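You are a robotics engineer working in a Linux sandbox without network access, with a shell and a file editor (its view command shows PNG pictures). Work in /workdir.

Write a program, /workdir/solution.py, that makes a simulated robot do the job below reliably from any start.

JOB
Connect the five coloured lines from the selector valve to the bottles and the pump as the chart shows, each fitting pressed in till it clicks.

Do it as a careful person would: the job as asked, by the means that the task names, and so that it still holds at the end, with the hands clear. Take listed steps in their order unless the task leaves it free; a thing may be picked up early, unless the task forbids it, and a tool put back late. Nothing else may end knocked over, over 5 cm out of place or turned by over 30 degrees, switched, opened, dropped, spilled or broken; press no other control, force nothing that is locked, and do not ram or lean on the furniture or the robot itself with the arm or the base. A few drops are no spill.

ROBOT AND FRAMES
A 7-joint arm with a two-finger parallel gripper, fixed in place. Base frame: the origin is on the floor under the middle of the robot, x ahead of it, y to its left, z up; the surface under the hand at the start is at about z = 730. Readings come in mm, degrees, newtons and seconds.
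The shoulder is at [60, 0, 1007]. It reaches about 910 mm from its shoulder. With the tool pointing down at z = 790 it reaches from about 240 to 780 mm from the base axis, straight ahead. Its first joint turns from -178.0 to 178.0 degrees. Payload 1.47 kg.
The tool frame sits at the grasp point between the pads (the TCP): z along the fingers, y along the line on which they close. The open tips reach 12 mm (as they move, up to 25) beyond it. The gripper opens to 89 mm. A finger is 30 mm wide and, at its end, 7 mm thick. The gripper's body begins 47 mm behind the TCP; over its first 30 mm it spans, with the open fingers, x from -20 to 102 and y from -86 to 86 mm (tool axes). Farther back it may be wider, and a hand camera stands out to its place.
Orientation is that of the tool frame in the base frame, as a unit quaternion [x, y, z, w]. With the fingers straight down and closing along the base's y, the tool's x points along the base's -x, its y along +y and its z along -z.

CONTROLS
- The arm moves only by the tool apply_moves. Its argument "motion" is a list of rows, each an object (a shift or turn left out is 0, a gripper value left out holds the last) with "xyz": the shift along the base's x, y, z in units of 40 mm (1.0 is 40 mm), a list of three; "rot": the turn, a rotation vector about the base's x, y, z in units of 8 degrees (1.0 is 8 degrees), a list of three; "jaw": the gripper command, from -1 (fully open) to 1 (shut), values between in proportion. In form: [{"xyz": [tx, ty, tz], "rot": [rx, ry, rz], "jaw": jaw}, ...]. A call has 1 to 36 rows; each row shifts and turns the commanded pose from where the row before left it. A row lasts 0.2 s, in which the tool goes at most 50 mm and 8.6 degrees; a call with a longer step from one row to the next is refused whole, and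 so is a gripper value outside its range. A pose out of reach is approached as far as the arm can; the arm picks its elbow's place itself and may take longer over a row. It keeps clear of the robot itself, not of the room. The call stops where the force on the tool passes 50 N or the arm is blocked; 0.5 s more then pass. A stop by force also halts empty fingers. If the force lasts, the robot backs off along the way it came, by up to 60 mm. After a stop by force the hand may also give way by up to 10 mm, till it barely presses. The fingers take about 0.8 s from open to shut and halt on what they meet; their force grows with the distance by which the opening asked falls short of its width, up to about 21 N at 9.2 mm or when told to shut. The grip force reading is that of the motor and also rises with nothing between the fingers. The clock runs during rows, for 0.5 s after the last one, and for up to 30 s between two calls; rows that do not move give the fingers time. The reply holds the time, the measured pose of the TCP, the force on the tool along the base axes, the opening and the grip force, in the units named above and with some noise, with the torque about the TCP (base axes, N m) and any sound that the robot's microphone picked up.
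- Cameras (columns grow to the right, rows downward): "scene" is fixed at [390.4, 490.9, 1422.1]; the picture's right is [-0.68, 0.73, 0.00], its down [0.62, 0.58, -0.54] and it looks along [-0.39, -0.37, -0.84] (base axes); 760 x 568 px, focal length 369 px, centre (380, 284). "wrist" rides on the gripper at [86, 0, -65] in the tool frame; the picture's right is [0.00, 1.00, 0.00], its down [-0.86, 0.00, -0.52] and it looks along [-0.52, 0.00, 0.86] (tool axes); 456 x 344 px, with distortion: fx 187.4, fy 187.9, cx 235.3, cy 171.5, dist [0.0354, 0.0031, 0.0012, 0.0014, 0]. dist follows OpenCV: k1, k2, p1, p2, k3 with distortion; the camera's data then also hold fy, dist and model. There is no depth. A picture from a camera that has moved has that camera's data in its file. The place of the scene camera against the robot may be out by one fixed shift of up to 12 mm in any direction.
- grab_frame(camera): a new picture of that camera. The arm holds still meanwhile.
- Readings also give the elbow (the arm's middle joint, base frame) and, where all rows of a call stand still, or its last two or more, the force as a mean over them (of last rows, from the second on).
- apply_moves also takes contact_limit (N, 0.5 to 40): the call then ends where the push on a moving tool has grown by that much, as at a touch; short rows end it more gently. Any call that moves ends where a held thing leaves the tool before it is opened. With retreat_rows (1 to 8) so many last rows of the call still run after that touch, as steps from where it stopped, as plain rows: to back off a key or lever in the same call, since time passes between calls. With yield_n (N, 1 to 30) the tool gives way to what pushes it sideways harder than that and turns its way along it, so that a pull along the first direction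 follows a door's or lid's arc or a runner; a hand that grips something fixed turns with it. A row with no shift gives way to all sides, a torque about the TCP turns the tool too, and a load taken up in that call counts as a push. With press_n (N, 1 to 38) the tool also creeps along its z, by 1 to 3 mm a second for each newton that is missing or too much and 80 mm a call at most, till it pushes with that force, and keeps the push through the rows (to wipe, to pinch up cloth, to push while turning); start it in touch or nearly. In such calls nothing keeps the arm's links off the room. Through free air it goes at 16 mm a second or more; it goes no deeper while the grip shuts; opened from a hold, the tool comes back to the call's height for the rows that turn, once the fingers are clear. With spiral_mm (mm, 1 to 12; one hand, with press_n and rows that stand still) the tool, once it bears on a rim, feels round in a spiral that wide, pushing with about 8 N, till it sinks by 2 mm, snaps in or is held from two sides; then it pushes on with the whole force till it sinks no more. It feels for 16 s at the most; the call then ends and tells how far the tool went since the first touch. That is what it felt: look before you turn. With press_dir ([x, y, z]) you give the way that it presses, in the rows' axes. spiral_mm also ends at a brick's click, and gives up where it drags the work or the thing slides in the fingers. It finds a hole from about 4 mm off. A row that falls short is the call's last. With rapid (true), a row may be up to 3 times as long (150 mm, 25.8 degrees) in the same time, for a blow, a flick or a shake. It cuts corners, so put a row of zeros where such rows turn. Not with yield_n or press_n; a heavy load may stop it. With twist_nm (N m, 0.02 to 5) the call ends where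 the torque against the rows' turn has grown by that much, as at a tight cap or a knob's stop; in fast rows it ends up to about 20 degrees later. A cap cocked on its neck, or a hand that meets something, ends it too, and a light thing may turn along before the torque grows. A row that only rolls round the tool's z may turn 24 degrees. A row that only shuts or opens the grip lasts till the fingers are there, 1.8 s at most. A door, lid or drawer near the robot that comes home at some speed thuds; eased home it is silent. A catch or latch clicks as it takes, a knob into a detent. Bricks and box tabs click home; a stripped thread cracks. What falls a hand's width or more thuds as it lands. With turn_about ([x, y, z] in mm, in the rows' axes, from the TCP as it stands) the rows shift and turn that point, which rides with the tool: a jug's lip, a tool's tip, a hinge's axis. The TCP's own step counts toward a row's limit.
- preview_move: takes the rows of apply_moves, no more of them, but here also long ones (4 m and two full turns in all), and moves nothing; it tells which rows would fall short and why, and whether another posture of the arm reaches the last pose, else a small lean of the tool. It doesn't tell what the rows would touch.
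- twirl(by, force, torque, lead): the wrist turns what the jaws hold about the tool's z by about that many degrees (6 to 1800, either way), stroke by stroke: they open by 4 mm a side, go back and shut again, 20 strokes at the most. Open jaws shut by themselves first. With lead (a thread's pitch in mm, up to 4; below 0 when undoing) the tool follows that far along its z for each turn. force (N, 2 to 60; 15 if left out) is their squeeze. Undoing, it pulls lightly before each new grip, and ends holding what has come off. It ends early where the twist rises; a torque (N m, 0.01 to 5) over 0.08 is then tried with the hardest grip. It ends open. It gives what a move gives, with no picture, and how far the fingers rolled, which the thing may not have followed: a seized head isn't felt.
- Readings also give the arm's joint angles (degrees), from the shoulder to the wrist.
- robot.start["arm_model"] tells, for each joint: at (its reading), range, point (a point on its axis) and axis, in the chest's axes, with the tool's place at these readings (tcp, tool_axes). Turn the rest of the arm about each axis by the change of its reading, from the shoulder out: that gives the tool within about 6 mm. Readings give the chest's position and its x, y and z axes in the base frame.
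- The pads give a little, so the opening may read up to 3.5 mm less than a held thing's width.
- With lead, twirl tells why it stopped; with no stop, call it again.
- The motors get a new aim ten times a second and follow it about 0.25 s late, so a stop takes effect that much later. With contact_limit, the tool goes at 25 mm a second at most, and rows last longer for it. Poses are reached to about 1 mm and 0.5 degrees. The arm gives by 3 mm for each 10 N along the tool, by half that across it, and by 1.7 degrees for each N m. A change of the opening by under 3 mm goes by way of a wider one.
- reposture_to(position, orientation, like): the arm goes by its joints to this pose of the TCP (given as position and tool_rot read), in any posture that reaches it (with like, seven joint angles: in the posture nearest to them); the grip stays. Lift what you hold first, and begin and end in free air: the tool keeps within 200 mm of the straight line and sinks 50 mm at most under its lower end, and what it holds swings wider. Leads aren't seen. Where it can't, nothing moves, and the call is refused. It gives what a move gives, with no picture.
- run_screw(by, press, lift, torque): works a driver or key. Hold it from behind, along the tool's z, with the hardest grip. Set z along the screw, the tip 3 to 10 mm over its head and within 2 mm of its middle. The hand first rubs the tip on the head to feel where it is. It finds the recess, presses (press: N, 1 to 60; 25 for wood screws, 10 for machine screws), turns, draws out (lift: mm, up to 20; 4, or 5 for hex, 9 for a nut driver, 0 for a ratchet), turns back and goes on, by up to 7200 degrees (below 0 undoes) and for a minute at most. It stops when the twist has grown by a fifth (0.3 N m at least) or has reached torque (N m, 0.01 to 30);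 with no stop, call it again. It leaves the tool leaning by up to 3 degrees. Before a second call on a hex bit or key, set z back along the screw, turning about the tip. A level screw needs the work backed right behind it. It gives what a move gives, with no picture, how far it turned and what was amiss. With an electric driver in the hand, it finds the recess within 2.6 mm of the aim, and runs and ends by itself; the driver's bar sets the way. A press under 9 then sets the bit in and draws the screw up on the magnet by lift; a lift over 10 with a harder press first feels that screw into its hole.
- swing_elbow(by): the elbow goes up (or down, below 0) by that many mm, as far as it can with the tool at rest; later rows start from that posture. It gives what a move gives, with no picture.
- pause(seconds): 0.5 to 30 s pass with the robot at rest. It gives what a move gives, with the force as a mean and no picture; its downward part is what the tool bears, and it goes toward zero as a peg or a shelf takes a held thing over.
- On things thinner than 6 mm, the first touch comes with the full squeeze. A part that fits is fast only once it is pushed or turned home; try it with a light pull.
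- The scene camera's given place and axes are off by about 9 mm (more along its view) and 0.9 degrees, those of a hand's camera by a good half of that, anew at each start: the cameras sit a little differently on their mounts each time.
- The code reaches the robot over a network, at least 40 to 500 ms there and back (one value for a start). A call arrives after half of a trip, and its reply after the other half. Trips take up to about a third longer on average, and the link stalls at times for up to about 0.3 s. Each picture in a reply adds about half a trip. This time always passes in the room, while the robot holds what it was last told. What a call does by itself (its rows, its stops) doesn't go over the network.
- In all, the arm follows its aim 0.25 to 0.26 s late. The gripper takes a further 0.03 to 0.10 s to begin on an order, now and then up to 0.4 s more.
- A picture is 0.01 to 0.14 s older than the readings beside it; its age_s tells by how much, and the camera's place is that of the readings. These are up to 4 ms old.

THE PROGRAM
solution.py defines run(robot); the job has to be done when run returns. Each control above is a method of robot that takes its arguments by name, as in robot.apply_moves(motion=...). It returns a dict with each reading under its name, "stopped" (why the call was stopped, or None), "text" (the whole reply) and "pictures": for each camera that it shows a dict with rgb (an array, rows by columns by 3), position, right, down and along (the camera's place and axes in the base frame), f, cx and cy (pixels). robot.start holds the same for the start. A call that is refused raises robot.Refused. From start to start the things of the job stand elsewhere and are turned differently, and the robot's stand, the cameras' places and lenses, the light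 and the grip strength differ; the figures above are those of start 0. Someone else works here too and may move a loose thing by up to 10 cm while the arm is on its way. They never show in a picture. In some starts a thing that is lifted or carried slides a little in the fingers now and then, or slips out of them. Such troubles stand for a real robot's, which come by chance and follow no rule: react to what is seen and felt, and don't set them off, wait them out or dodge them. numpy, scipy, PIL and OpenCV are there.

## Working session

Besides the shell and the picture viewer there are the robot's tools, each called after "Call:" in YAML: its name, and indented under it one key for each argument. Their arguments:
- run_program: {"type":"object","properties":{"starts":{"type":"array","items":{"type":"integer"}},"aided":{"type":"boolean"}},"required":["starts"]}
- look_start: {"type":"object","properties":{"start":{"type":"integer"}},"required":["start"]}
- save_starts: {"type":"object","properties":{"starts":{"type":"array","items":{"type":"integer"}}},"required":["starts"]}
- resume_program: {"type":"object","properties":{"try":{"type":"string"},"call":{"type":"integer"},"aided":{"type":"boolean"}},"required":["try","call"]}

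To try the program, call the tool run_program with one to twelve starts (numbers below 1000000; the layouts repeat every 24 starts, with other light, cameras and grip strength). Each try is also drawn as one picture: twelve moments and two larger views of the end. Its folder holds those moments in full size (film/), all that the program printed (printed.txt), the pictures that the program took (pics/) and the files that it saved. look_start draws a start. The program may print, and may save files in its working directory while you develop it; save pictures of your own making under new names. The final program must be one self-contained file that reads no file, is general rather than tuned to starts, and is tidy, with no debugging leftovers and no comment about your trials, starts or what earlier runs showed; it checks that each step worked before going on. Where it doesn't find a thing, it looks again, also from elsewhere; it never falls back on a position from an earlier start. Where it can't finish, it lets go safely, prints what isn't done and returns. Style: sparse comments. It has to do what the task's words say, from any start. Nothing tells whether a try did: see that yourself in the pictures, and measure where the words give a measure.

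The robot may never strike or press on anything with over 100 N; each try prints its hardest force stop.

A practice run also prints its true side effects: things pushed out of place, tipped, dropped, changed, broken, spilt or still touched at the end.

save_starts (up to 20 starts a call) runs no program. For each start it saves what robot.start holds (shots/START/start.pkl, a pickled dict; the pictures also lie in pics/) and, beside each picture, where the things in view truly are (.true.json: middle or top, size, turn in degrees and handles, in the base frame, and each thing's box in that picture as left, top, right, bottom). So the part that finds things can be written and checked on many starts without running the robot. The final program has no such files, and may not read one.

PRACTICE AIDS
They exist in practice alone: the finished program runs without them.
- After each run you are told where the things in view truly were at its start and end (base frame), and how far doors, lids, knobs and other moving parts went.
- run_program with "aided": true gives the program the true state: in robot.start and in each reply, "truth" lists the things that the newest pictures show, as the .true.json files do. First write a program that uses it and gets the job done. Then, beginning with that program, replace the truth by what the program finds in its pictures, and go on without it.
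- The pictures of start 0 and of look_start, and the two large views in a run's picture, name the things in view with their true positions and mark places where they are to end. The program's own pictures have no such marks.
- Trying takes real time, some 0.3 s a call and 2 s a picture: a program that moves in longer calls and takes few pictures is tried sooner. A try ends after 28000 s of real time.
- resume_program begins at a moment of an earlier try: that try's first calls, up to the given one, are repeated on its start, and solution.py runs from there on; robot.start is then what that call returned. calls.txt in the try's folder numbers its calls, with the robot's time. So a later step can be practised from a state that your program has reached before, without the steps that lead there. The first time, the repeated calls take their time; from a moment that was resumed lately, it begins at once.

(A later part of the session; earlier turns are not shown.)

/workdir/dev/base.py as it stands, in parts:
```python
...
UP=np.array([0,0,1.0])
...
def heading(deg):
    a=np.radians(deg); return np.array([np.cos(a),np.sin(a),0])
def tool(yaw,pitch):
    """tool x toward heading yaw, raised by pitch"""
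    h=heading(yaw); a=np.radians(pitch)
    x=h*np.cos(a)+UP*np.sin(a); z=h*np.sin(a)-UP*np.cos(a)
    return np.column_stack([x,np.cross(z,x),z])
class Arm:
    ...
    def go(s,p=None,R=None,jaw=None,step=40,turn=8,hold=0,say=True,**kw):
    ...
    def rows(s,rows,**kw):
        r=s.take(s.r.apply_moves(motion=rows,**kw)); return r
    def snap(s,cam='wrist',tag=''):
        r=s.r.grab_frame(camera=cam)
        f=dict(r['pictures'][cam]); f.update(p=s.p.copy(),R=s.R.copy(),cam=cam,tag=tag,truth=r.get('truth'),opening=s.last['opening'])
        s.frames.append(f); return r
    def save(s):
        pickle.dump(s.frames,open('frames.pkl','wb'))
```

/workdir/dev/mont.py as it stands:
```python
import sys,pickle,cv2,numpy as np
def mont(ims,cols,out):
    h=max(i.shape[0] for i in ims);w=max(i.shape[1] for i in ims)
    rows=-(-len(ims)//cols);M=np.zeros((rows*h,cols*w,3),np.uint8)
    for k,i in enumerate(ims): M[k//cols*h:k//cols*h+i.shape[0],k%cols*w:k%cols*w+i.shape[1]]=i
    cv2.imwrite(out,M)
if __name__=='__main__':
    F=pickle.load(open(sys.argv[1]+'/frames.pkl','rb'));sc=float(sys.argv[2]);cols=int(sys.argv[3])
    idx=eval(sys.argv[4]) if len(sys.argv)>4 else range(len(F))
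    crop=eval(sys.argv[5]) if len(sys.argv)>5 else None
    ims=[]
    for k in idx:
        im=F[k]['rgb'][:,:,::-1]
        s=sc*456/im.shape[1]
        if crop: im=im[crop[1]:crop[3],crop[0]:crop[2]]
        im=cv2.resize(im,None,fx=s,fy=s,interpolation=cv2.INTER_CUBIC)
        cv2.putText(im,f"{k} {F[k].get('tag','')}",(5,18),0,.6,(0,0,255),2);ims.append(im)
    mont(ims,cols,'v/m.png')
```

View /workdir/v/m.png

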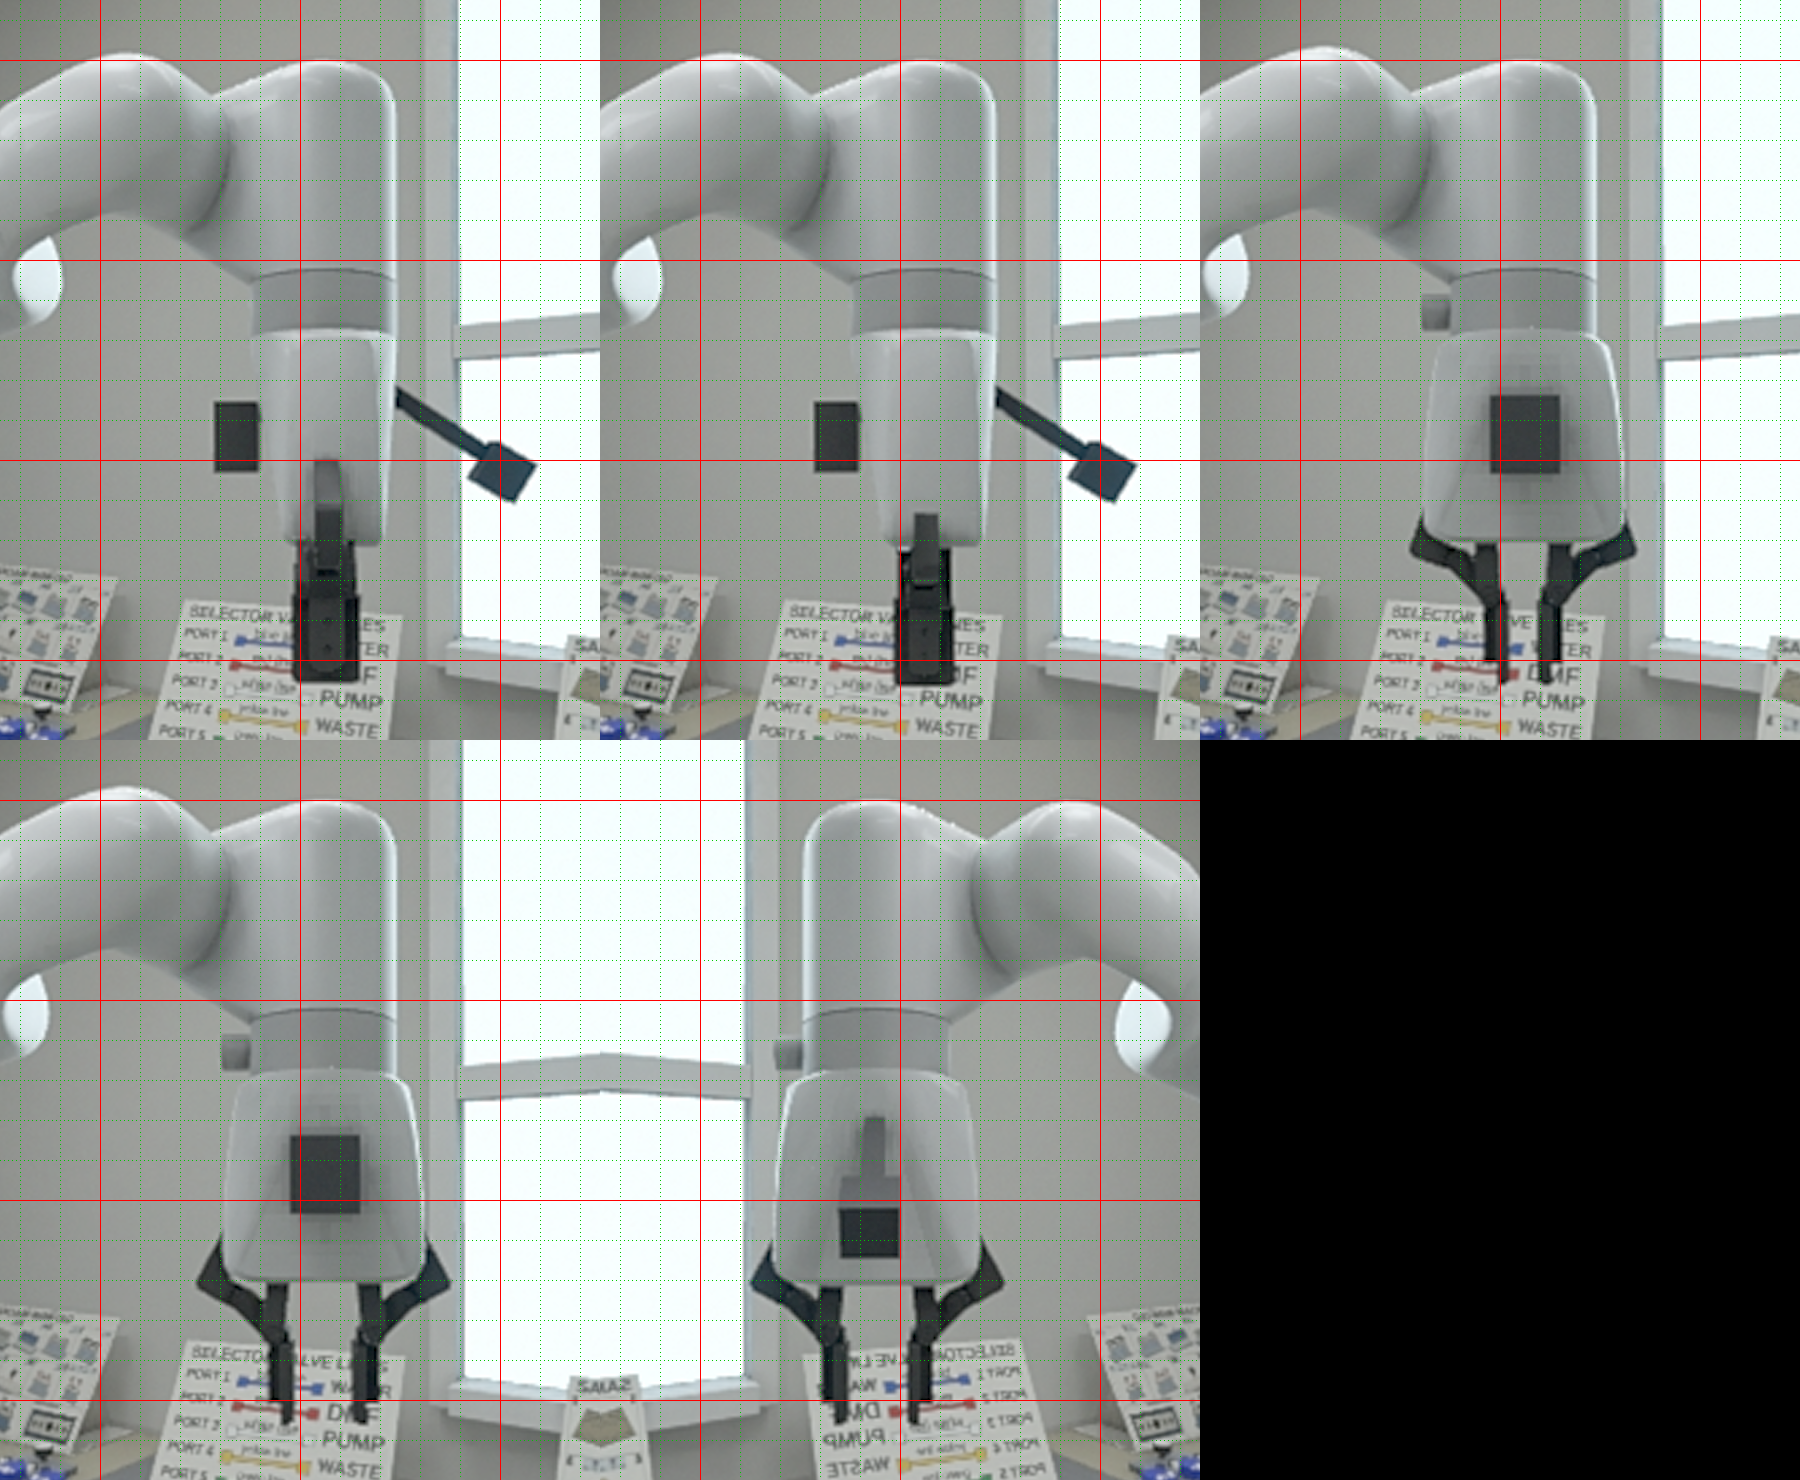

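```bash
cd /workdir; cat dev/base.py > solution.py; cat >> solution.py <<'EOF'
def P(u,v,z): return heading(45)*u+heading(135)*v+UP*z
def run(robot):
    a=Arm(robot); t=time.time()
    A=20
    c=np.array([-88,559,736.3]); d=heading(138); sh=c+10*d
    R=tool(-42,-A)
    a.go(P(400,350,950),tool(90,0),jaw=0.4); a.go(P(380,380,900),tool(10,0))
    # corner B (x=-14,z=25) 1 mm behind the shoulder, corner A on the table
    B=R@[-14,0,25]; Aa=R@[14,0,25]
    p=sh-d*(1+B@d); p[2]=730-Aa[2]
    a.go(p+60*UP,R,hold=2); a.snap()
    a.go(p+8*UP,R,hold=2); a.go(p+6*UP,R,hold=2); a.snap()
    r=a.go(p-4*UP,R,step=1,contact_limit=3); print(r['text'])
    a.go(a.p+0.7*UP,hold=2)
    r=a.rows([dict(jaw=1)]); print(r['text']); a.snap()
    tip=a.R.T@(c+20*d-a.p); ax=a.R.T@d; print(tip,ax)
    a.go(a.p+60*UP,step=15,hold=1); a.snap()
    a.go(P(440,380,870),tool(-10,20),step=20); a.snap()
    a.go(P(500,330,900),tool(25,90-A),step=20,hold=2); a.snap(); a.snap('scene')
    port=np.array([223.02,631.42,790.25]); R=tool(25,90-A)
    p=port-R@tip
    a.go(p+70*UP,R,step=20,hold=1); a.go(p+15*UP,R,step=10,hold=2); a.snap(); a.snap('scene')
    a.go(p+3*UP,R,step=5,hold=2); a.snap()
    a.save(); print(time.time()-t)
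EOF
```

```text
(no output)
```

Call:
run_program:
  starts: [0]
  aided: true

```text
start 0: the program ran to its end; ended at 39 s after 24 calls; force stops 0; side effects: sv red line a is still touched; picture: runs/005_start0/film.png
truly, at the start (base frame, mm): red line middle [60.0, 425.0, 732.0]; red fitting middle [-88.0, 559.0, 736.0], turned 48.0 degrees; red fitting middle [208.0, 290.0, 736.0], turned 48.0 degrees; white line middle [133.0, 443.0, 732.0]; white fitting middle [-15.0, 577.0, 736.0], turned 48.0 degrees; white fitting middle [282.0, 309.0, 736.0], turned 48.0 degrees; yellow line middle [102.0, 498.0, 732.0]; yellow fitting middle [-40.0, 639.0, 736.0], turned 45.0 degrees; yellow fitting middle [243.0, 356.0, 736.0], turned 45.0 degrees; blue line middle [136.0, 515.0, 732.0]; blue fitting middle [-5.0, 657.0, 736.0], turned 45.0 degrees; blue fitting middle [278.0, 374.0, 736.0], turned 45.0 degrees; green line middle [151.0, 562.0, 732.0]; green fitting middle [7.0, 701.0, 736.0], turned 46.0 degrees; green fitting middle [294.0, 422.0, 736.0], turned 46.0 degrees
truly, at the end (base frame, mm): red line middle [254.0, 519.0, 781.0]; red fitting middle [223.0, 631.0, 813.0], turned 47.0 degrees; red fitting middle [209.0, 348.0, 737.0], turned -20.0 degrees; white line middle [133.0, 443.0, 732.0]; white fitting middle [282.0, 309.0, 736.0], turned 48.0 degrees; yellow line middle [102.0, 498.0, 732.0]; yellow fitting middle [-40.0, 639.0, 736.0], turned 45.0 degrees; yellow fitting middle [243.0, 356.0, 736.0], turned 45.0 degrees; blue line middle [136.0, 515.0, 732.0]; blue fitting middle [-5.0, 657.0, 736.0], turned 45.0 degrees; blue fitting middle [278.0, 374.0, 736.0], turned 45.0 degrees; green line middle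 [151.0, 562.0, 732.0]; green fitting middle [7.0, 701.0, 736.0], turned 46.0 degrees; green fitting middle [294.0, 422.0, 736.0], turned 46.0 degrees; line chart middle [472.0, 772.0, 863.0], turned -34.0 degrees; manifold cover middle [-25.0, 902.0, 739.0], turned -45.0 degrees
.4, 32.6, 17.2, 115.3] None t 13.0
go [-78.6 550.5 754.3] -> [-78.9, 550.6, 758.7] err 0.23 F [1.0, 0.1, 0.9] op 26.4 0.1 q [99.3, 30.2, 4.5, 119.0, 32.8, 17.0, 114.4] stopped in row 9: the force on the tool changed by as much as was asked; the commanded pose now lies on the row's line, as far along as the tool got t 16.4
clock: 16.4
position: [-78.9, 550.6, 758.7]
tool_rot: [0.92, -0.351, -0.162, -0.062]
wrist_force: [1.0, 0.1, 0.9]
moment: [0.02, 0.0, -0.01]
opening: 26.4
gripper_force: 0.1
joint angles: [99.3, 30.2, 4.5, 119.0, 32.8, 17.0, 114.4]
elbow: [25.3, 187.4, 1234.0]
joints allow a turn about the tool's z of: [80.0, -360.0]
chest position: [-0.0, -0.0, 1007.1]
chest axes: [[1.0, 0.0, 0.0], [0.0, 1.0, 0.0], [0.0, 0.0, 1.0]]
stopped in row 9: the force on the tool changed by as much as was asked; the commanded pose now lies on the row's line, as far along as the tool got
go [-78.9 550.6 759.4] -> [-78.7, 550.6, 759.8] err 0.11 F [-0.4, 0.0, 0.2] op 26.4 0.0 q [99.4, 30.0, 4.4, 119.1, 32.7, 17.0, 114.5] None t 17.9
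clock: 19.3
position: [-78.7, 550.6, 759.8]
tool_rot: [0.92, -0.351, -0.162, -0.063]
wrist_force: [0.0, 0.4, 0.3]
mean force: [-0.09, 0.13, -0.15]
moment: [-0.03, 0.01, -0.02]
opening: 12.9
gripper_force: 21.2
joint angles: [99.4, 30.0, 4.4, 119.1, 32.7, 17.0, 114.5]
elbow: [25.3, 187.4, 1234.0]
joints allow a turn about the tool's z of: [80.0, -360.0]
chest position: [-0.0, -0.0, 1007.1]
chest axes: [[1.0, 0.0, 0.0], [0.0, 1.0, 0.0], [0.0, 0.0, 1.0]]
[-22.51980729  -0.08820327  33.21789064] [-0.93955582 -0.00369843  0.3423758 ]
go [-78.7 550.6 819.8] -> [-78.7, 550.0, 819.4] err 0.0 F [-0.5, 0.5, -0.5] op 12.5 20.8 q [101.8, 21.9, 0.8, 119.9, 28.0, 24.3, 120.1] None t 21.9
go [ 42.4 579.8 870. ] -> [43.5, 580.7, 869.7] err 0.47 F [0.1, 0.5, -1.1] op 12.5 20.8 q [108.2, 32.1, -12.5, 90.6, -13.5, 64.9, 114.0] None t 24.8
go [120.2 586.9 900. ] -> [119.7, 587.0, 899.6] err 0.45 F [-0.3, -0.8, -0.6] op 12.5 21.3 q [130.2, 30.5, -30.7, 112.7, -75.1, 56.2, 134.6] None t 28.4
go [201.7 621.4 892.8] -> [202.5, 621.9, 893.1] err 0.17 F [0.8, -0.5, -0.7] op 12.5 20.8 q [120.2, 35.5, -32.8, 107.1, -79.5, 46.7, 133.5] None t 31.9
go [201.7 621.4 837.8] -> [201.5, 621.0, 838.1] err 0.14 F [-0.5, -1.1, -0.3] op 12.5 20.4 q [120.1, 43.0, -32.8, 105.5, -80.0, 44.7, 139.7] None t 34.5
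go [201.7 621.4 825.8] -> [201.6, 621.2, 826.0] err 0.14 F [-0.4, -0.4, -0.6] op 12.5 21.2 q [119.7, 44.7, -32.4, 104.9, -80.3, 44.5, 141.0] None t 37.7
28.01403260231018
```

```bash
cd /workdir; d=$(ls -d runs/*|tail -1); grep -v -e ^chest -e ^elbow $d/printed.txt; tail -1 $d/calls.txt; python3 dev/mont.py $d 1.3 3 "range(1,10)"
```

```text
go [ 35.4 530.3 950. ] -> [35.4, 531.2, 949.6] err 0.32 F [-0.8, -0.2, 0.3] op 26.4 0.0 q [86.3, 12.8, 6.9, 103.9, -1.6, 63.6, 3.8] None t 3.1
go [  0.  537.4 900. ] -> [0.3, 536.7, 900.7] err 0.36 F [-0.6, 0.1, -1.0] op 26.4 0.1 q [97.9, 17.0, -1.5, 106.4, 0.0, 56.6, 86.4] None t 6.3
go [-78.6 550.5 818.3] -> [-78.9, 550.9, 817.5] err 0.15 F [0.5, -0.7, -0.3] op 26.4 0.0 q [100.0, 22.2, 2.7, 119.8, 26.8, 23.7, 120.9] None t 9.0
go [-78.6 550.5 766.3] -> [-78.7, 550.5, 766.4] err 0.15 F [-0.5, -0.4, 0.2] op 26.4 0.0 q [99.7, 29.1, 4.0, 119.3, 32.4, 17.7, 115.0] None t 11.4
go [-78.6 550.5 764.3] -> [-78.5, 550.3, 764.1] err 0.44 F [0.7, 0.2, 0.6] op 26.4 0.0 q [99.8, 29.4, 4.0, 119.4, 32.6, 17.2, 115.3] None t 13.0
go [-78.6 550.5 754.3] -> [-78.9, 550.6, 758.7] err 0.23 F [1.0, 0.1, 0.9] op 26.4 0.1 q [99.3, 30.2, 4.5, 119.0, 32.8, 17.0, 114.4] stopped in row 9: the force on the tool changed by as much as was asked; the commanded pose now lies on the row's line, as far along as the tool got t 16.4
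clock: 16.4
position: [-78.9, 550.6, 758.7]
tool_rot: [0.92, -0.351, -0.162, -0.062]
wrist_force: [1.0, 0.1, 0.9]
moment: [0.02, 0.0, -0.01]
opening: 26.4
gripper_force: 0.1
joint angles: [99.3, 30.2, 4.5, 119.0, 32.8, 17.0, 114.4]
joints allow a turn about the tool's z of: [80.0, -360.0]
stopped in row 9: the force on the tool changed by as much as was asked; the commanded pose now lies on the row's line, as far along as the tool got
go [-78.9 550.6 759.4] -> [-78.7, 550.6, 759.8] err 0.11 F [-0.4, 0.0, 0.2] op 26.4 0.0 q [99.4, 30.0, 4.4, 119.1, 32.7, 17.0, 114.5] None t 17.9
clock: 19.3
position: [-78.7, 550.6, 759.8]
tool_rot: [0.92, -0.351, -0.162, -0.063]
wrist_force: [0.0, 0.4, 0.3]
mean force: [-0.09, 0.13, -0.15]
moment: [-0.03, 0.01, -0.02]
opening: 12.9
gripper_force: 21.2
joint angles: [99.4, 30.0, 4.4, 119.1, 32.7, 17.0, 114.5]
joints allow a turn about the tool's z of: [80.0, -360.0]
[-22.51980729  -0.08820327  33.21789064] [-0.93955582 -0.00369843  0.3423758 ]
go [-78.7 550.6 819.8] -> [-78.7, 550.0, 819.4] err 0.0 F [-0.5, 0.5, -0.5] op 12.5 20.8 q [101.8, 21.9, 0.8, 119.9, 28.0, 24.3, 120.1] None t 21.9
go [ 42.4 579.8 870. ] -> [43.5, 580.7, 869.7] err 0.47 F [0.1, 0.5, -1.1] op 12.5 20.8 q [108.2, 32.1, -12.5, 90.6, -13.5, 64.9, 114.0] None t 24.8
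go [120.2 586.9 900. ] -> [119.7, 587.0, 899.6] err 0.45 F [-0.3, -0.8, -0.6] op 12.5 21.3 q [130.2, 30.5, -30.7, 112.7, -75.1, 56.2, 134.6] None t 28.4
go [201.7 621.4 892.8] -> [202.5, 621.9, 893.1] err 0.17 F [0.8, -0.5, -0.7] op 12.5 20.8 q [120.2, 35.5, -32.8, 107.1, -79.5, 46.7, 133.5] None t 31.9
go [201.7 621.4 837.8] -> [201.5, 621.0, 838.1] err 0.14 F [-0.5, -1.1, -0.3] op 12.5 20.4 q [120.1, 43.0, -32.8, 105.5, -80.0, 44.7, 139.7] None t 34.5
go [201.7 621.4 825.8] -> [201.6, 621.2, 826.0] err 0.14 F [-0.4, -0.4, -0.6] op 12.5 21.2 q [119.7, 44.7, -32.4, 104.9, -80.3, 44.5, 141.0] None t 37.7
28.01403260231018
24 38.1 s grab_frame
```

View /workdir/v/m.png

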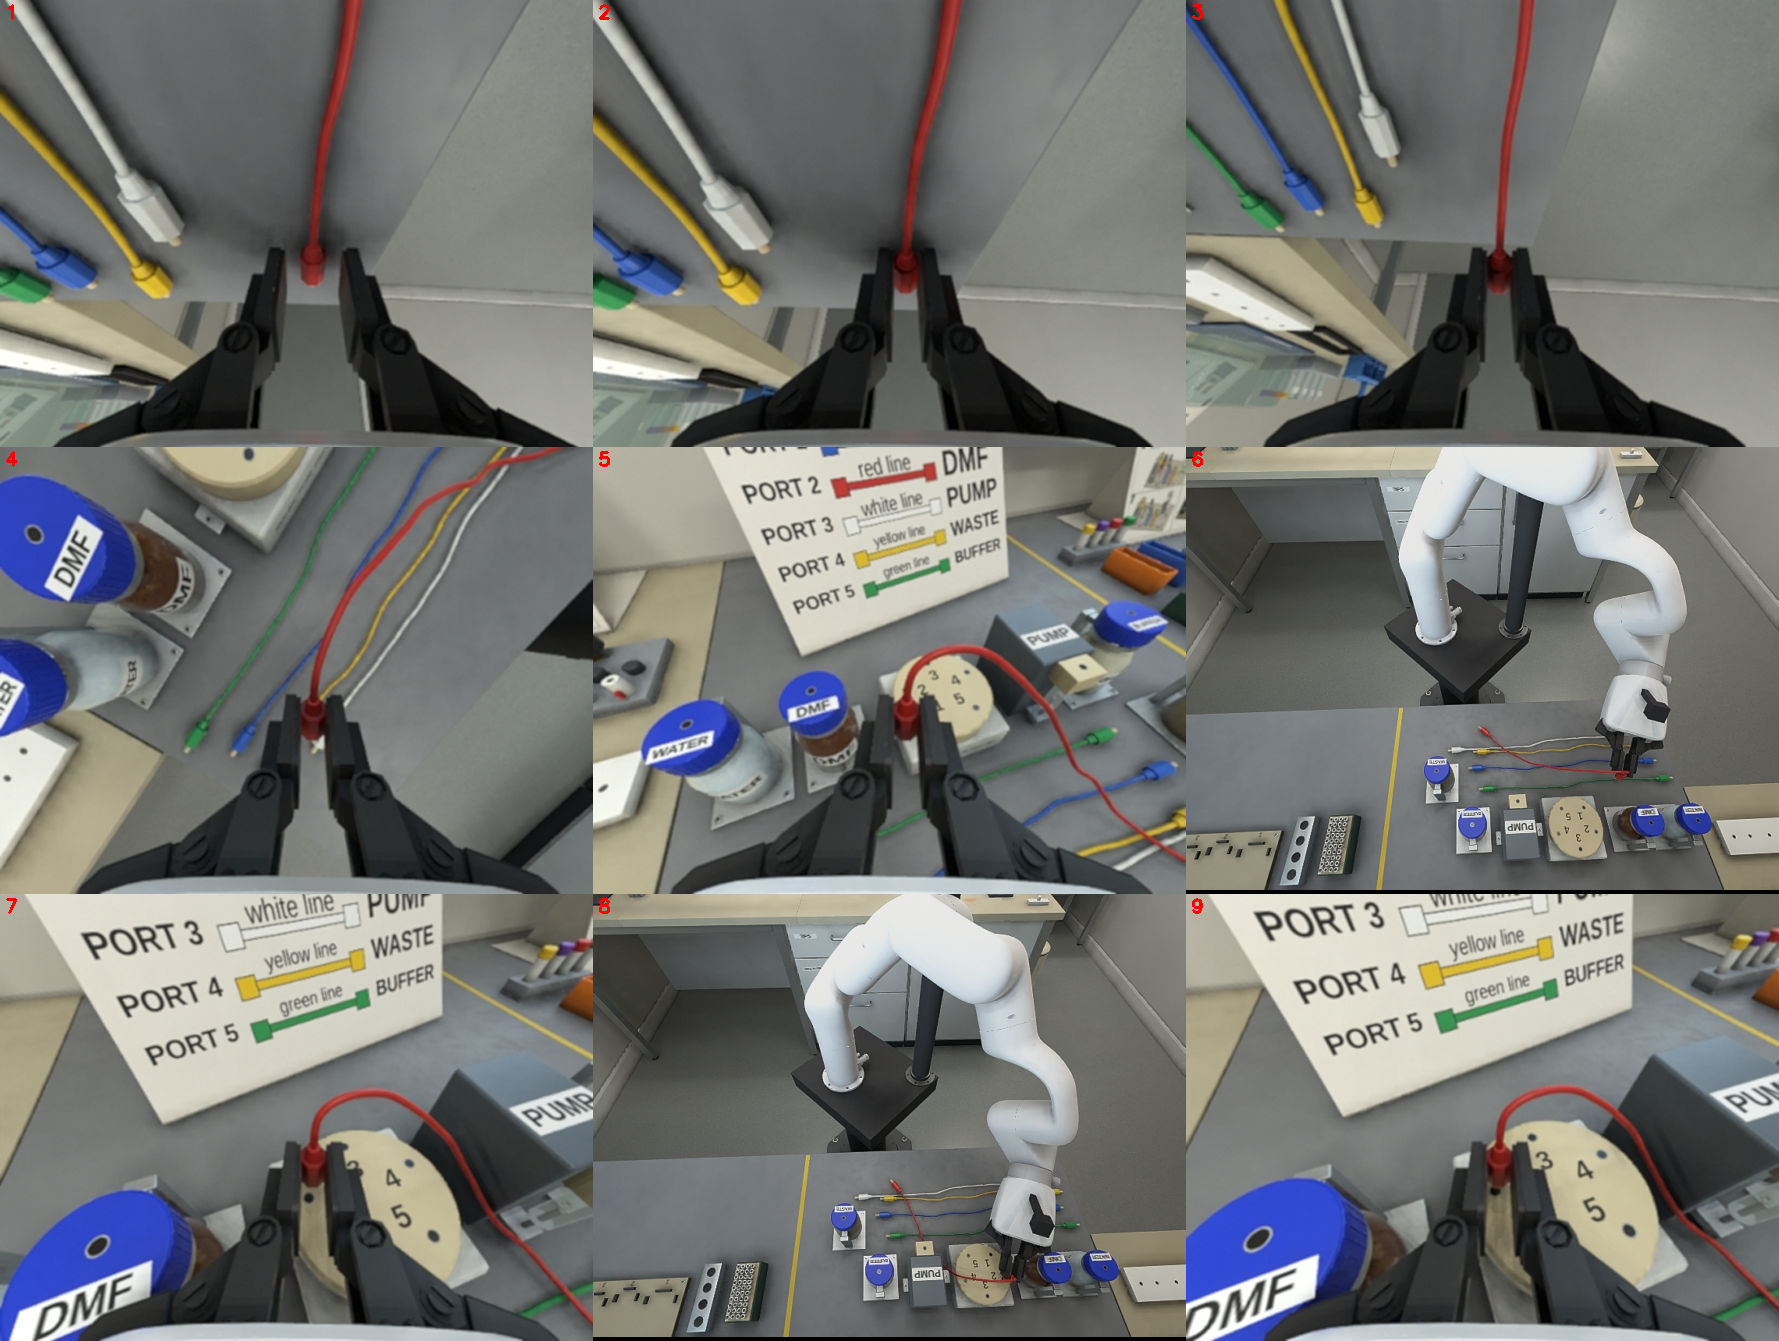

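```bash
cd /workdir; cat >> dev/base.py <<'EOF'
def P(u,v,z): return heading(45)*u+heading(135)*v+UP*z
STD={'stopped','text','clock','position','tool_rot','wrist_force','moment','opening','gripper_force','joint angles','elbow',"joints allow a turn about the tool's z of",'chest position','chest axes','truth','pictures','mean force'}
def show(r): print(r['clock'],r['position'],'F',r.get('mean force',r['wrist_force']),'M',r['moment'],'op',r['opening'],r['stopped'] or '',{k:v for k,v in r.items() if k not in STD} or '')
def true(a,name):
    r=a.snap(); print([(t['centre'],t.get('tilt')) for t in r['truth'] if t['name']==name])
EOF
cat dev/base.py > solution.py; cat >> solution.py <<'EOF'
def run(robot):
    a=Arm(robot); Z=dict(xyz=[0,0,0])
    for i in range(22):
        r=a.rows([dict(xyz=[0,0,-1/40]),Z,Z,Z]); show(r)
        if r['mean force'][2]>28: break
    true(a,'red fitting')
    for i in range(9):
        r=a.rows([dict(xyz=[0,0,1/40]),Z,Z,Z]); show(r)
        if r['mean force'][2]<-4: break
    true(a,'red fitting')
    show(a.rows([dict(jaw=.45)])); true(a,'red fitting')
    a.go(a.p-a.R[:,2]*40); true(a,'red fitting')
    a.save()
EOF
```

```text
(no output)
```

Call:
resume_program:
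  try: "runs/005_start0"
  call: 24
  aided: true

```text
start 0: the program ran to its end; ended at 98 s after 37 calls; force stops 0; side effects: none; picture: runs/006_start0/film.png
truly, at the start (base frame, mm): red line middle [60.0, 425.0, 732.0]; red fitting middle [-88.0, 559.0, 736.0], turned 48.0 degrees; red fitting middle [208.0, 290.0, 736.0], turned 48.0 degrees; white line middle [133.0, 443.0, 732.0]; white fitting middle [-15.0, 577.0, 736.0], turned 48.0 degrees; white fitting middle [282.0, 309.0, 736.0], turned 48.0 degrees; yellow line middle [102.0, 498.0, 732.0]; yellow fitting middle [-40.0, 639.0, 736.0], turned 45.0 degrees; yellow fitting middle [243.0, 356.0, 736.0], turned 45.0 degrees; blue line middle [136.0, 515.0, 732.0]; blue fitting middle [-5.0, 657.0, 736.0], turned 45.0 degrees; blue fitting middle [278.0, 374.0, 736.0], turned 45.0 degrees; green line middle [151.0, 562.0, 732.0]; green fitting middle [7.0, 701.0, 736.0], turned 46.0 degrees; green fitting middle [294.0, 422.0, 736.0], turned 46.0 degrees
truly, at the end (base frame, mm): red line middle [263.0, 530.0, 758.0]; red fitting middle [226.0, 639.0, 797.0], turned 135.0 degrees; red fitting middle [211.0, 348.0, 737.0], turned -12.0 degrees; white line middle [133.0, 443.0, 732.0]; white fitting middle [282.0, 309.0, 736.0], turned 48.0 degrees; yellow line middle [102.0, 498.0, 732.0]; yellow fitting middle [-40.0, 639.0, 736.0], turned 45.0 degrees; yellow fitting middle [243.0, 356.0, 736.0], turned 45.0 degrees; blue line middle [136.0, 515.0, 732.0]; blue fitting middle [-5.0, 657.0, 736.0], turned 45.0 degrees; blue fitting middle [278.0, 374.0, 736.0], turned 45.0 degrees; green line middle [151.0, 562.0, 732.0]; green fitting middle [7.0, 701.0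, 736.0], turned 46.0 degrees; green fitting middle [294.0, 422.0, 736.0], turned 46.0 degrees; line chart middle [472.0, 772.0, 863.0], turned -34.0 degrees; manifold cover middle [-25.0, 902.0, 739.0], turned -45.0 degrees
1.8, 822.6] F [-0.33, -1.05, 5.8] M [0.03, -0.1, 0.0] op 12.3  
52.2 [201.8, 621.9, 822.4] F [-0.45, -0.37, 7.95] M [0.1, -0.19, -0.03] op 12.3  
54.0 [202.1, 622.3, 822.4] F [-1.74, -2.38, 9.97] M [0.04, -0.16, 0.0] op 12.3  
55.7 [202.3, 622.3, 822.3] F [-1.05, -1.2, 11.46] M [0.07, -0.23, -0.02] op 12.3  
57.5 [202.3, 622.4, 822.3] F [-0.91, -1.12, 11.16] M [0.08, -0.2, -0.04] op 12.3  
59.2 [202.3, 622.4, 822.3] F [-1.4, -2.7, 13.15] M [0.09, -0.19, -0.03] op 12.3  
61.0 [202.3, 622.4, 822.2] F [-1.61, -3.54, 15.15] M [0.14, -0.22, 0.0] op 12.3  
62.7 [202.3, 622.5, 822.1] F [-1.85, -4.58, 16.41] M [0.17, -0.17, 0.1] op 12.3  
64.5 [202.4, 622.6, 822.1] F [-2.41, -5.53, 18.52] M [0.21, -0.2, 0.1] op 12.5  
66.2 [202.4, 622.7, 822.0] F [-2.31, -6.85, 20.09] M [0.27, -0.2, 0.16] op 12.5  
67.9 [202.4, 622.7, 821.9] F [-2.15, -5.66, 21.2] M [0.27, -0.19, 0.14] op 12.4  
69.7 [202.5, 622.8, 821.6] F [-2.52, -8.0, 22.96] M [0.31, -0.22, 0.29] op 12.8  
71.4 [202.5, 622.8, 821.5] F [-1.87, -6.98, 23.0] M [0.33, -0.24, 0.22] op 12.4  
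73.1 [202.5, 622.9, 821.4] F [-2.22, -7.91, 24.81] M [0.37, -0.24, 0.3] op 12.4  
74.9 [202.6, 623.1, 820.6] F [-2.26, -8.13, 25.16] M [0.43, -0.21, 0.36] op 12.4  
76.7 [202.6, 623.2, 820.6] F [-2.77, -8.97, 26.18] M [0.47, -0.19, 0.4] op 12.4  
[([223.0, 633.0, 810.0], 3), ([209.0, 348.0, 737.0], 86)]
79.0 [202.6, 623.2, 820.6] F [-2.17, -8.99, 26.27] M [0.45, -0.17, 0.43] op 12.4  
80.8 [202.6, 623.2, 820.6] F [-2.16, -8.3, 24.59] M [0.45, -0.21, 0.42] op 12.4  
82.5 [202.6, 623.2, 820.6] F [-1.77, -7.53, 22.81] M [0.43, -0.19, 0.43] op 12.4  
84.2 [202.6, 623.2, 820.6] F [-1.51, -6.66, 21.07] M [0.43, -0.2, 0.45] op 12.4  
86.0 [202.6, 623.1, 820.7] F [-1.22, -5.4, 19.44] M [0.39, -0.18, 0.35] op 12.4  
87.7 [202.5, 623.0, 820.7] F [-1.22, -4.49, 17.77] M [0.37, -0.18, 0.35] op 12.4  
89.4 [202.5, 622.9, 820.8] F [-0.68, -3.71, 16.11] M [0.32, -0.22, 0.32] op 12.4  
91.2 [202.4, 622.8, 820.8] F [-0.5, -2.63, 14.27] M [0.29, -0.13, 0.24] op 12.4  
92.9 [202.3, 622.6, 820.8] F [-0.26, -1.67, 12.68] M [0.27, -0.11, 0.12] op 12.4  
[([223.0, 632.0, 810.0], 3), ([209.0, 348.0, 737.0], 86)]
95.3 [204.8, 619.1, 820.0] F [1.25, -4.63, 1.4] M [0.14, 0.06, 0.29] op 23.5  
[([226.0, 639.0, 797.0], 90), ([211.0, 348.0, 737.0], 87)]
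go [170.7 602.8 833.2] -> [167.6, 604.3, 826.5] err 1.2 F [0.0, 0.4, -0.2] op 24.8 0.0 q [123.1, 42.2, -30.5, 108.1, -78.8, 48.6, 142.0] None t 97.5
[([226.0, 639.0, 797.0], 90), ([211.0, 348.0, 737.0], 87)]
```

```bash
cd /workdir; d=$(ls -d runs/*|tail -1); cat $d/printed.txt; python3 dev/mont.py $d 4 4 "range(4)" "(185,130,300,270)"
```

```text
40.1 [201.4, 621.1, 824.8] F [0.18, -0.35, -0.37] M [0.03, -0.01, 0.01] op 12.3  
41.8 [201.6, 621.0, 823.9] F [0.04, -0.04, -0.43] M [-0.01, 0.01, 0.06] op 12.3  
43.6 [201.8, 621.0, 822.9] F [-0.18, -0.11, -0.07] M [0.01, -0.01, -0.01] op 12.3  
45.3 [201.8, 621.1, 822.6] F [-0.2, -0.52, 1.73] M [0.01, -0.07, -0.03] op 12.3  
47.0 [201.8, 621.2, 822.5] F [-0.49, -0.93, 4.28] M [-0.04, -0.05, -0.03] op 12.3  
48.8 [201.9, 621.5, 822.4] F [-0.64, -1.45, 5.89] M [-0.01, -0.11, 0.01] op 12.3  
50.5 [201.7, 621.8, 822.6] F [-0.33, -1.05, 5.8] M [0.03, -0.1, 0.0] op 12.3  
52.2 [201.8, 621.9, 822.4] F [-0.45, -0.37, 7.95] M [0.1, -0.19, -0.03] op 12.3  
54.0 [202.1, 622.3, 822.4] F [-1.74, -2.38, 9.97] M [0.04, -0.16, 0.0] op 12.3  
55.7 [202.3, 622.3, 822.3] F [-1.05, -1.2, 11.46] M [0.07, -0.23, -0.02] op 12.3  
57.5 [202.3, 622.4, 822.3] F [-0.91, -1.12, 11.16] M [0.08, -0.2, -0.04] op 12.3  
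59.2 [202.3, 622.4, 822.3] F [-1.4, -2.7, 13.15] M [0.09, -0.19, -0.03] op 12.3  
61.0 [202.3, 622.4, 822.2] F [-1.61, -3.54, 15.15] M [0.14, -0.22, 0.0] op 12.3  
62.7 [202.3, 622.5, 822.1] F [-1.85, -4.58, 16.41] M [0.17, -0.17, 0.1] op 12.3  
64.5 [202.4, 622.6, 822.1] F [-2.41, -5.53, 18.52] M [0.21, -0.2, 0.1] op 12.5  
66.2 [202.4, 622.7, 822.0] F [-2.31, -6.85, 20.09] M [0.27, -0.2, 0.16] op 12.5  
67.9 [202.4, 622.7, 821.9] F [-2.15, -5.66, 21.2] M [0.27, -0.19, 0.14] op 12.4  
69.7 [202.5, 622.8, 821.6] F [-2.52, -8.0, 22.96] M [0.31, -0.22, 0.29] op 12.8  
71.4 [202.5, 622.8, 821.5] F [-1.87, -6.98, 23.0] M [0.33, -0.24, 0.22] op 12.4  
73.1 [202.5, 622.9, 821.4] F [-2.22, -7.91, 24.81] M [0.37, -0.24, 0.3] op 12.4  
74.9 [202.6, 623.1, 820.6] F [-2.26, -8.13, 25.16] M [0.43, -0.21, 0.36] op 12.4  
76.7 [202.6, 623.2, 820.6] F [-2.77, -8.97, 26.18] M [0.47, -0.19, 0.4] op 12.4  
[([223.0, 633.0, 810.0], 3), ([209.0, 348.0, 737.0], 86)]
79.0 [202.6, 623.2, 820.6] F [-2.17, -8.99, 26.27] M [0.45, -0.17, 0.43] op 12.4  
80.8 [202.6, 623.2, 820.6] F [-2.16, -8.3, 24.59] M [0.45, -0.21, 0.42] op 12.4  
82.5 [202.6, 623.2, 820.6] F [-1.77, -7.53, 22.81] M [0.43, -0.19, 0.43] op 12.4  
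84.2 [202.6, 623.2, 820.6] F [-1.51, -6.66, 21.07] M [0.43, -0.2, 0.45] op 12.4  
86.0 [202.6, 623.1, 820.7] F [-1.22, -5.4, 19.44] M [0.39, -0.18, 0.35] op 12.4  
87.7 [202.5, 623.0, 820.7] F [-1.22, -4.49, 17.77] M [0.37, -0.18, 0.35] op 12.4  
89.4 [202.5, 622.9, 820.8] F [-0.68, -3.71, 16.11] M [0.32, -0.22, 0.32] op 12.4  
91.2 [202.4, 622.8, 820.8] F [-0.5, -2.63, 14.27] M [0.29, -0.13, 0.24] op 12.4  
92.9 [202.3, 622.6, 820.8] F [-0.26, -1.67, 12.68] M [0.27, -0.11, 0.12] op 12.4  
[([223.0, 632.0, 810.0], 3), ([209.0, 348.0, 737.0], 86)]
95.3 [204.8, 619.1, 820.0] F [1.25, -4.63, 1.4] M [0.14, 0.06, 0.29] op 23.5  
[([226.0, 639.0, 797.0], 90), ([211.0, 348.0, 737.0], 87)]
go [170.7 602.8 833.2] -> [167.6, 604.3, 826.5] err 1.2 F [0.0, 0.4, -0.2] op 24.8 0.0 q [123.1, 42.2, -30.5, 108.1, -78.8, 48.6, 142.0] None t 97.5
[([226.0, 639.0, 797.0], 90), ([211.0, 348.0, 737.0], 87)]
```

View /workdir/v/m.png

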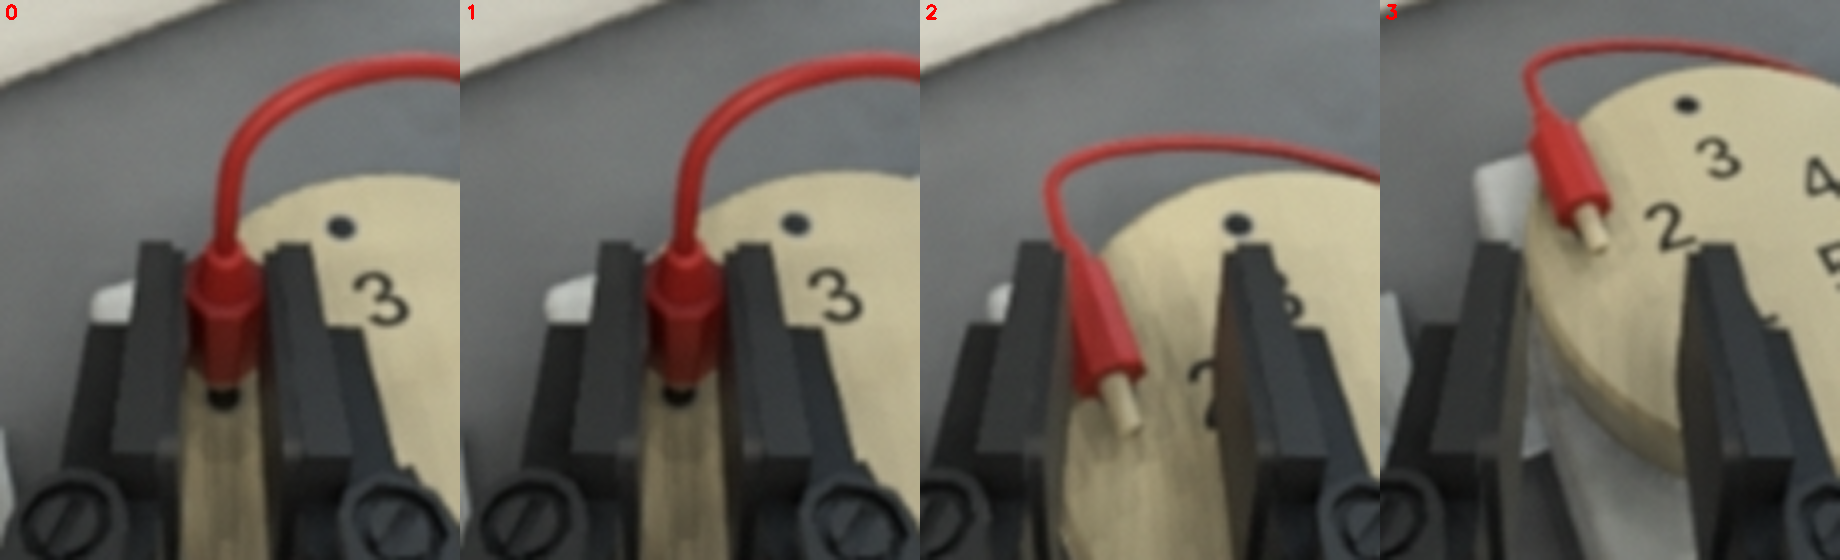

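```bash
cd /workdir; cat dev/base.py > solution.py; cat >> solution.py <<'EOF'
def run(robot):
    a=Arm(robot); Z=dict(xyz=[0,0,0])
    r=a.rows([Z]*3,press_n=16,press_dir=[0,0,-1],spiral_mm=4); print(r['text'])
    true(a,'red fitting')
    show(a.rows([Z]*3))
    for i in range(14):
        r=a.rows([dict(xyz=[0,0,1/40]),Z,Z,Z]); show(r)
        if r['mean force'][2]<-4: break
    true(a,'red fitting')
    a.save()
EOF
```

```text
(no output)
```

Call:
resume_program:
  try: "runs/005_start0"
  call: 24
  aided: true

```text
start 0: the program ran to its end; ended at 55 s after 6 calls; force stops 0; side effects: sv red line a is still touched; picture: runs/007_start0/film.png
truly, at the start (base frame, mm): red line middle [60.0, 425.0, 732.0]; red fitting middle [-88.0, 559.0, 736.0], turned 48.0 degrees; red fitting middle [208.0, 290.0, 736.0], turned 48.0 degrees; white line middle [133.0, 443.0, 732.0]; white fitting middle [-15.0, 577.0, 736.0], turned 48.0 degrees; white fitting middle [282.0, 309.0, 736.0], turned 48.0 degrees; yellow line middle [102.0, 498.0, 732.0]; yellow fitting middle [-40.0, 639.0, 736.0], turned 45.0 degrees; yellow fitting middle [243.0, 356.0, 736.0], turned 45.0 degrees; blue line middle [136.0, 515.0, 732.0]; blue fitting middle [-5.0, 657.0, 736.0], turned 45.0 degrees; blue fitting middle [278.0, 374.0, 736.0], turned 45.0 degrees; green line middle [151.0, 562.0, 732.0]; green fitting middle [7.0, 701.0, 736.0], turned 46.0 degrees; green fitting middle [294.0, 422.0, 736.0], turned 46.0 degrees
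truly, at the end (base frame, mm): red line middle [251.0, 519.0, 777.0]; red fitting middle [218.0, 631.0, 801.0], turned 47.0 degrees; red fitting middle [209.0, 348.0, 737.0], turned -20.0 degrees; white line middle [133.0, 443.0, 732.0]; white fitting middle [282.0, 309.0, 736.0], turned 48.0 degrees; yellow line middle [102.0, 498.0, 732.0]; yellow fitting middle [-40.0, 639.0, 736.0], turned 45.0 degrees; yellow fitting middle [243.0, 356.0, 736.0], turned 45.0 degrees; blue line middle [136.0, 515.0, 732.0]; blue fitting middle [-5.0, 657.0, 736.0], turned 45.0 degrees; blue fitting middle [278.0, 374.0, 736.0], turned 45.0 degrees; green line middle [151.0, 562.0, 732.0]; green fitting middle [7.0, 701.0, 736.0], turned 46.0 degrees; green fitting middle [294.0, 422.0, 736.0], turned 46.0 degrees; line chart middle [472.0, 772.0, 863.0], turned -34.0 degrees; manifold cover middle [-25.0, 902.0, 739.0], turned -45.0 degrees
clock: 48.6
position: [195.3, 620.6, 811.6]
tool_rot: [0.786, 0.17, 0.582, -0.124]
wrist_force: [-0.3, 0.5, -0.5]
mean force: [-0.18, -1.22, 7.72]
moment: [0.03, -0.02, -0.02]
opening: 13.0
gripper_force: 20.8
joint angles: [120.5, 48.2, -31.3, 103.3, -80.7, 48.1, 144.2]
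elbow: [-41.1, 228.6, 1167.2]
joints allow a turn about the tool's z of: [30.0, -320.0]
the tool went since the first touch: [-6.3, -0.7, -10.8]
chest position: [-0.0, -0.0, 1007.1]
chest axes: [[1.0, 0.0, 0.0], [0.0, 1.0, 0.0], [0.0, 0.0, 1.0]]
heard: snap
stopped in row 3: it sank and bears again, or is held from two sides; the commanded pose is now the measured one
[([218.0, 631.0, 801.0], 7), ([209.0, 348.0, 737.0], 86)]
50.8 [195.3, 620.6, 811.6] F [0.25, -0.4, 0.47] M [0.0, 0.1, -0.02] op 13.0  
52.5 [195.4, 620.6, 811.7] F [0.39, 0.55, -2.44] M [-0.01, 0.12, -0.01] op 13.0  
54.3 [195.5, 620.6, 811.8] F [0.32, 0.65, -6.39] M [-0.09, 0.22, 0.01] op 13.0  
[([218.0, 631.0, 801.0], 6), ([209.0, 348.0, 737.0], 86)]
```

```bash
cd /workdir; d=$(ls -d runs/*|tail -1); head -20 $d/printed.txt
```

```text
clock: 48.6
position: [195.3, 620.6, 811.6]
tool_rot: [0.786, 0.17, 0.582, -0.124]
wrist_force: [-0.3, 0.5, -0.5]
mean force: [-0.18, -1.22, 7.72]
moment: [0.03, -0.02, -0.02]
opening: 13.0
gripper_force: 20.8
joint angles: [120.5, 48.2, -31.3, 103.3, -80.7, 48.1, 144.2]
elbow: [-41.1, 228.6, 1167.2]
joints allow a turn about the tool's z of: [30.0, -320.0]
the tool went since the first touch: [-6.3, -0.7, -10.8]
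chest position: [-0.0, -0.0, 1007.1]
chest axes: [[1.0, 0.0, 0.0], [0.0, 1.0, 0.0], [0.0, 0.0, 1.0]]
heard: snap
stopped in row 3: it sank and bears again, or is held from two sides; the commanded pose is now the measured one
[([218.0, 631.0, 801.0], 7), ([209.0, 348.0, 737.0], 86)]
50.8 [195.3, 620.6, 811.6] F [0.25, -0.4, 0.47] M [0.0, 0.1, -0.02] op 13.0  
52.5 [195.4, 620.6, 811.7] F [0.39, 0.55, -2.44] M [-0.01, 0.12, -0.01] op 13.0  
54.3 [195.5, 620.6, 811.8] F [0.32, 0.65, -6.39] M [-0.09, 0.22, 0.01] op 13.0  
```

```bash
cd /workdir; cat dev/base.py > solution.py; cat >> solution.py <<'EOF'
def run(robot):
    a=Arm(robot); Z=dict(xyz=[0,0,0])
    show(a.rows([dict(xyz=[0,0,-2/40]),Z,Z]))
    show(a.rows([dict(jaw=.45)])); true(a,'red fitting')
    a.go(a.p-a.R[:,2]*40,hold=2); true(a,'red fitting')
    a.go(P(470,300,900),tool(25,50),hold=2); true(a,'red fitting')
    a.go(P(400,150,900),tool(45,31),hold=2); true(a,'red fitting')
    a.snap('scene')
    print(a.frames[-1]['truth'])
    a.save()
EOF
```

```text
(no output)
```

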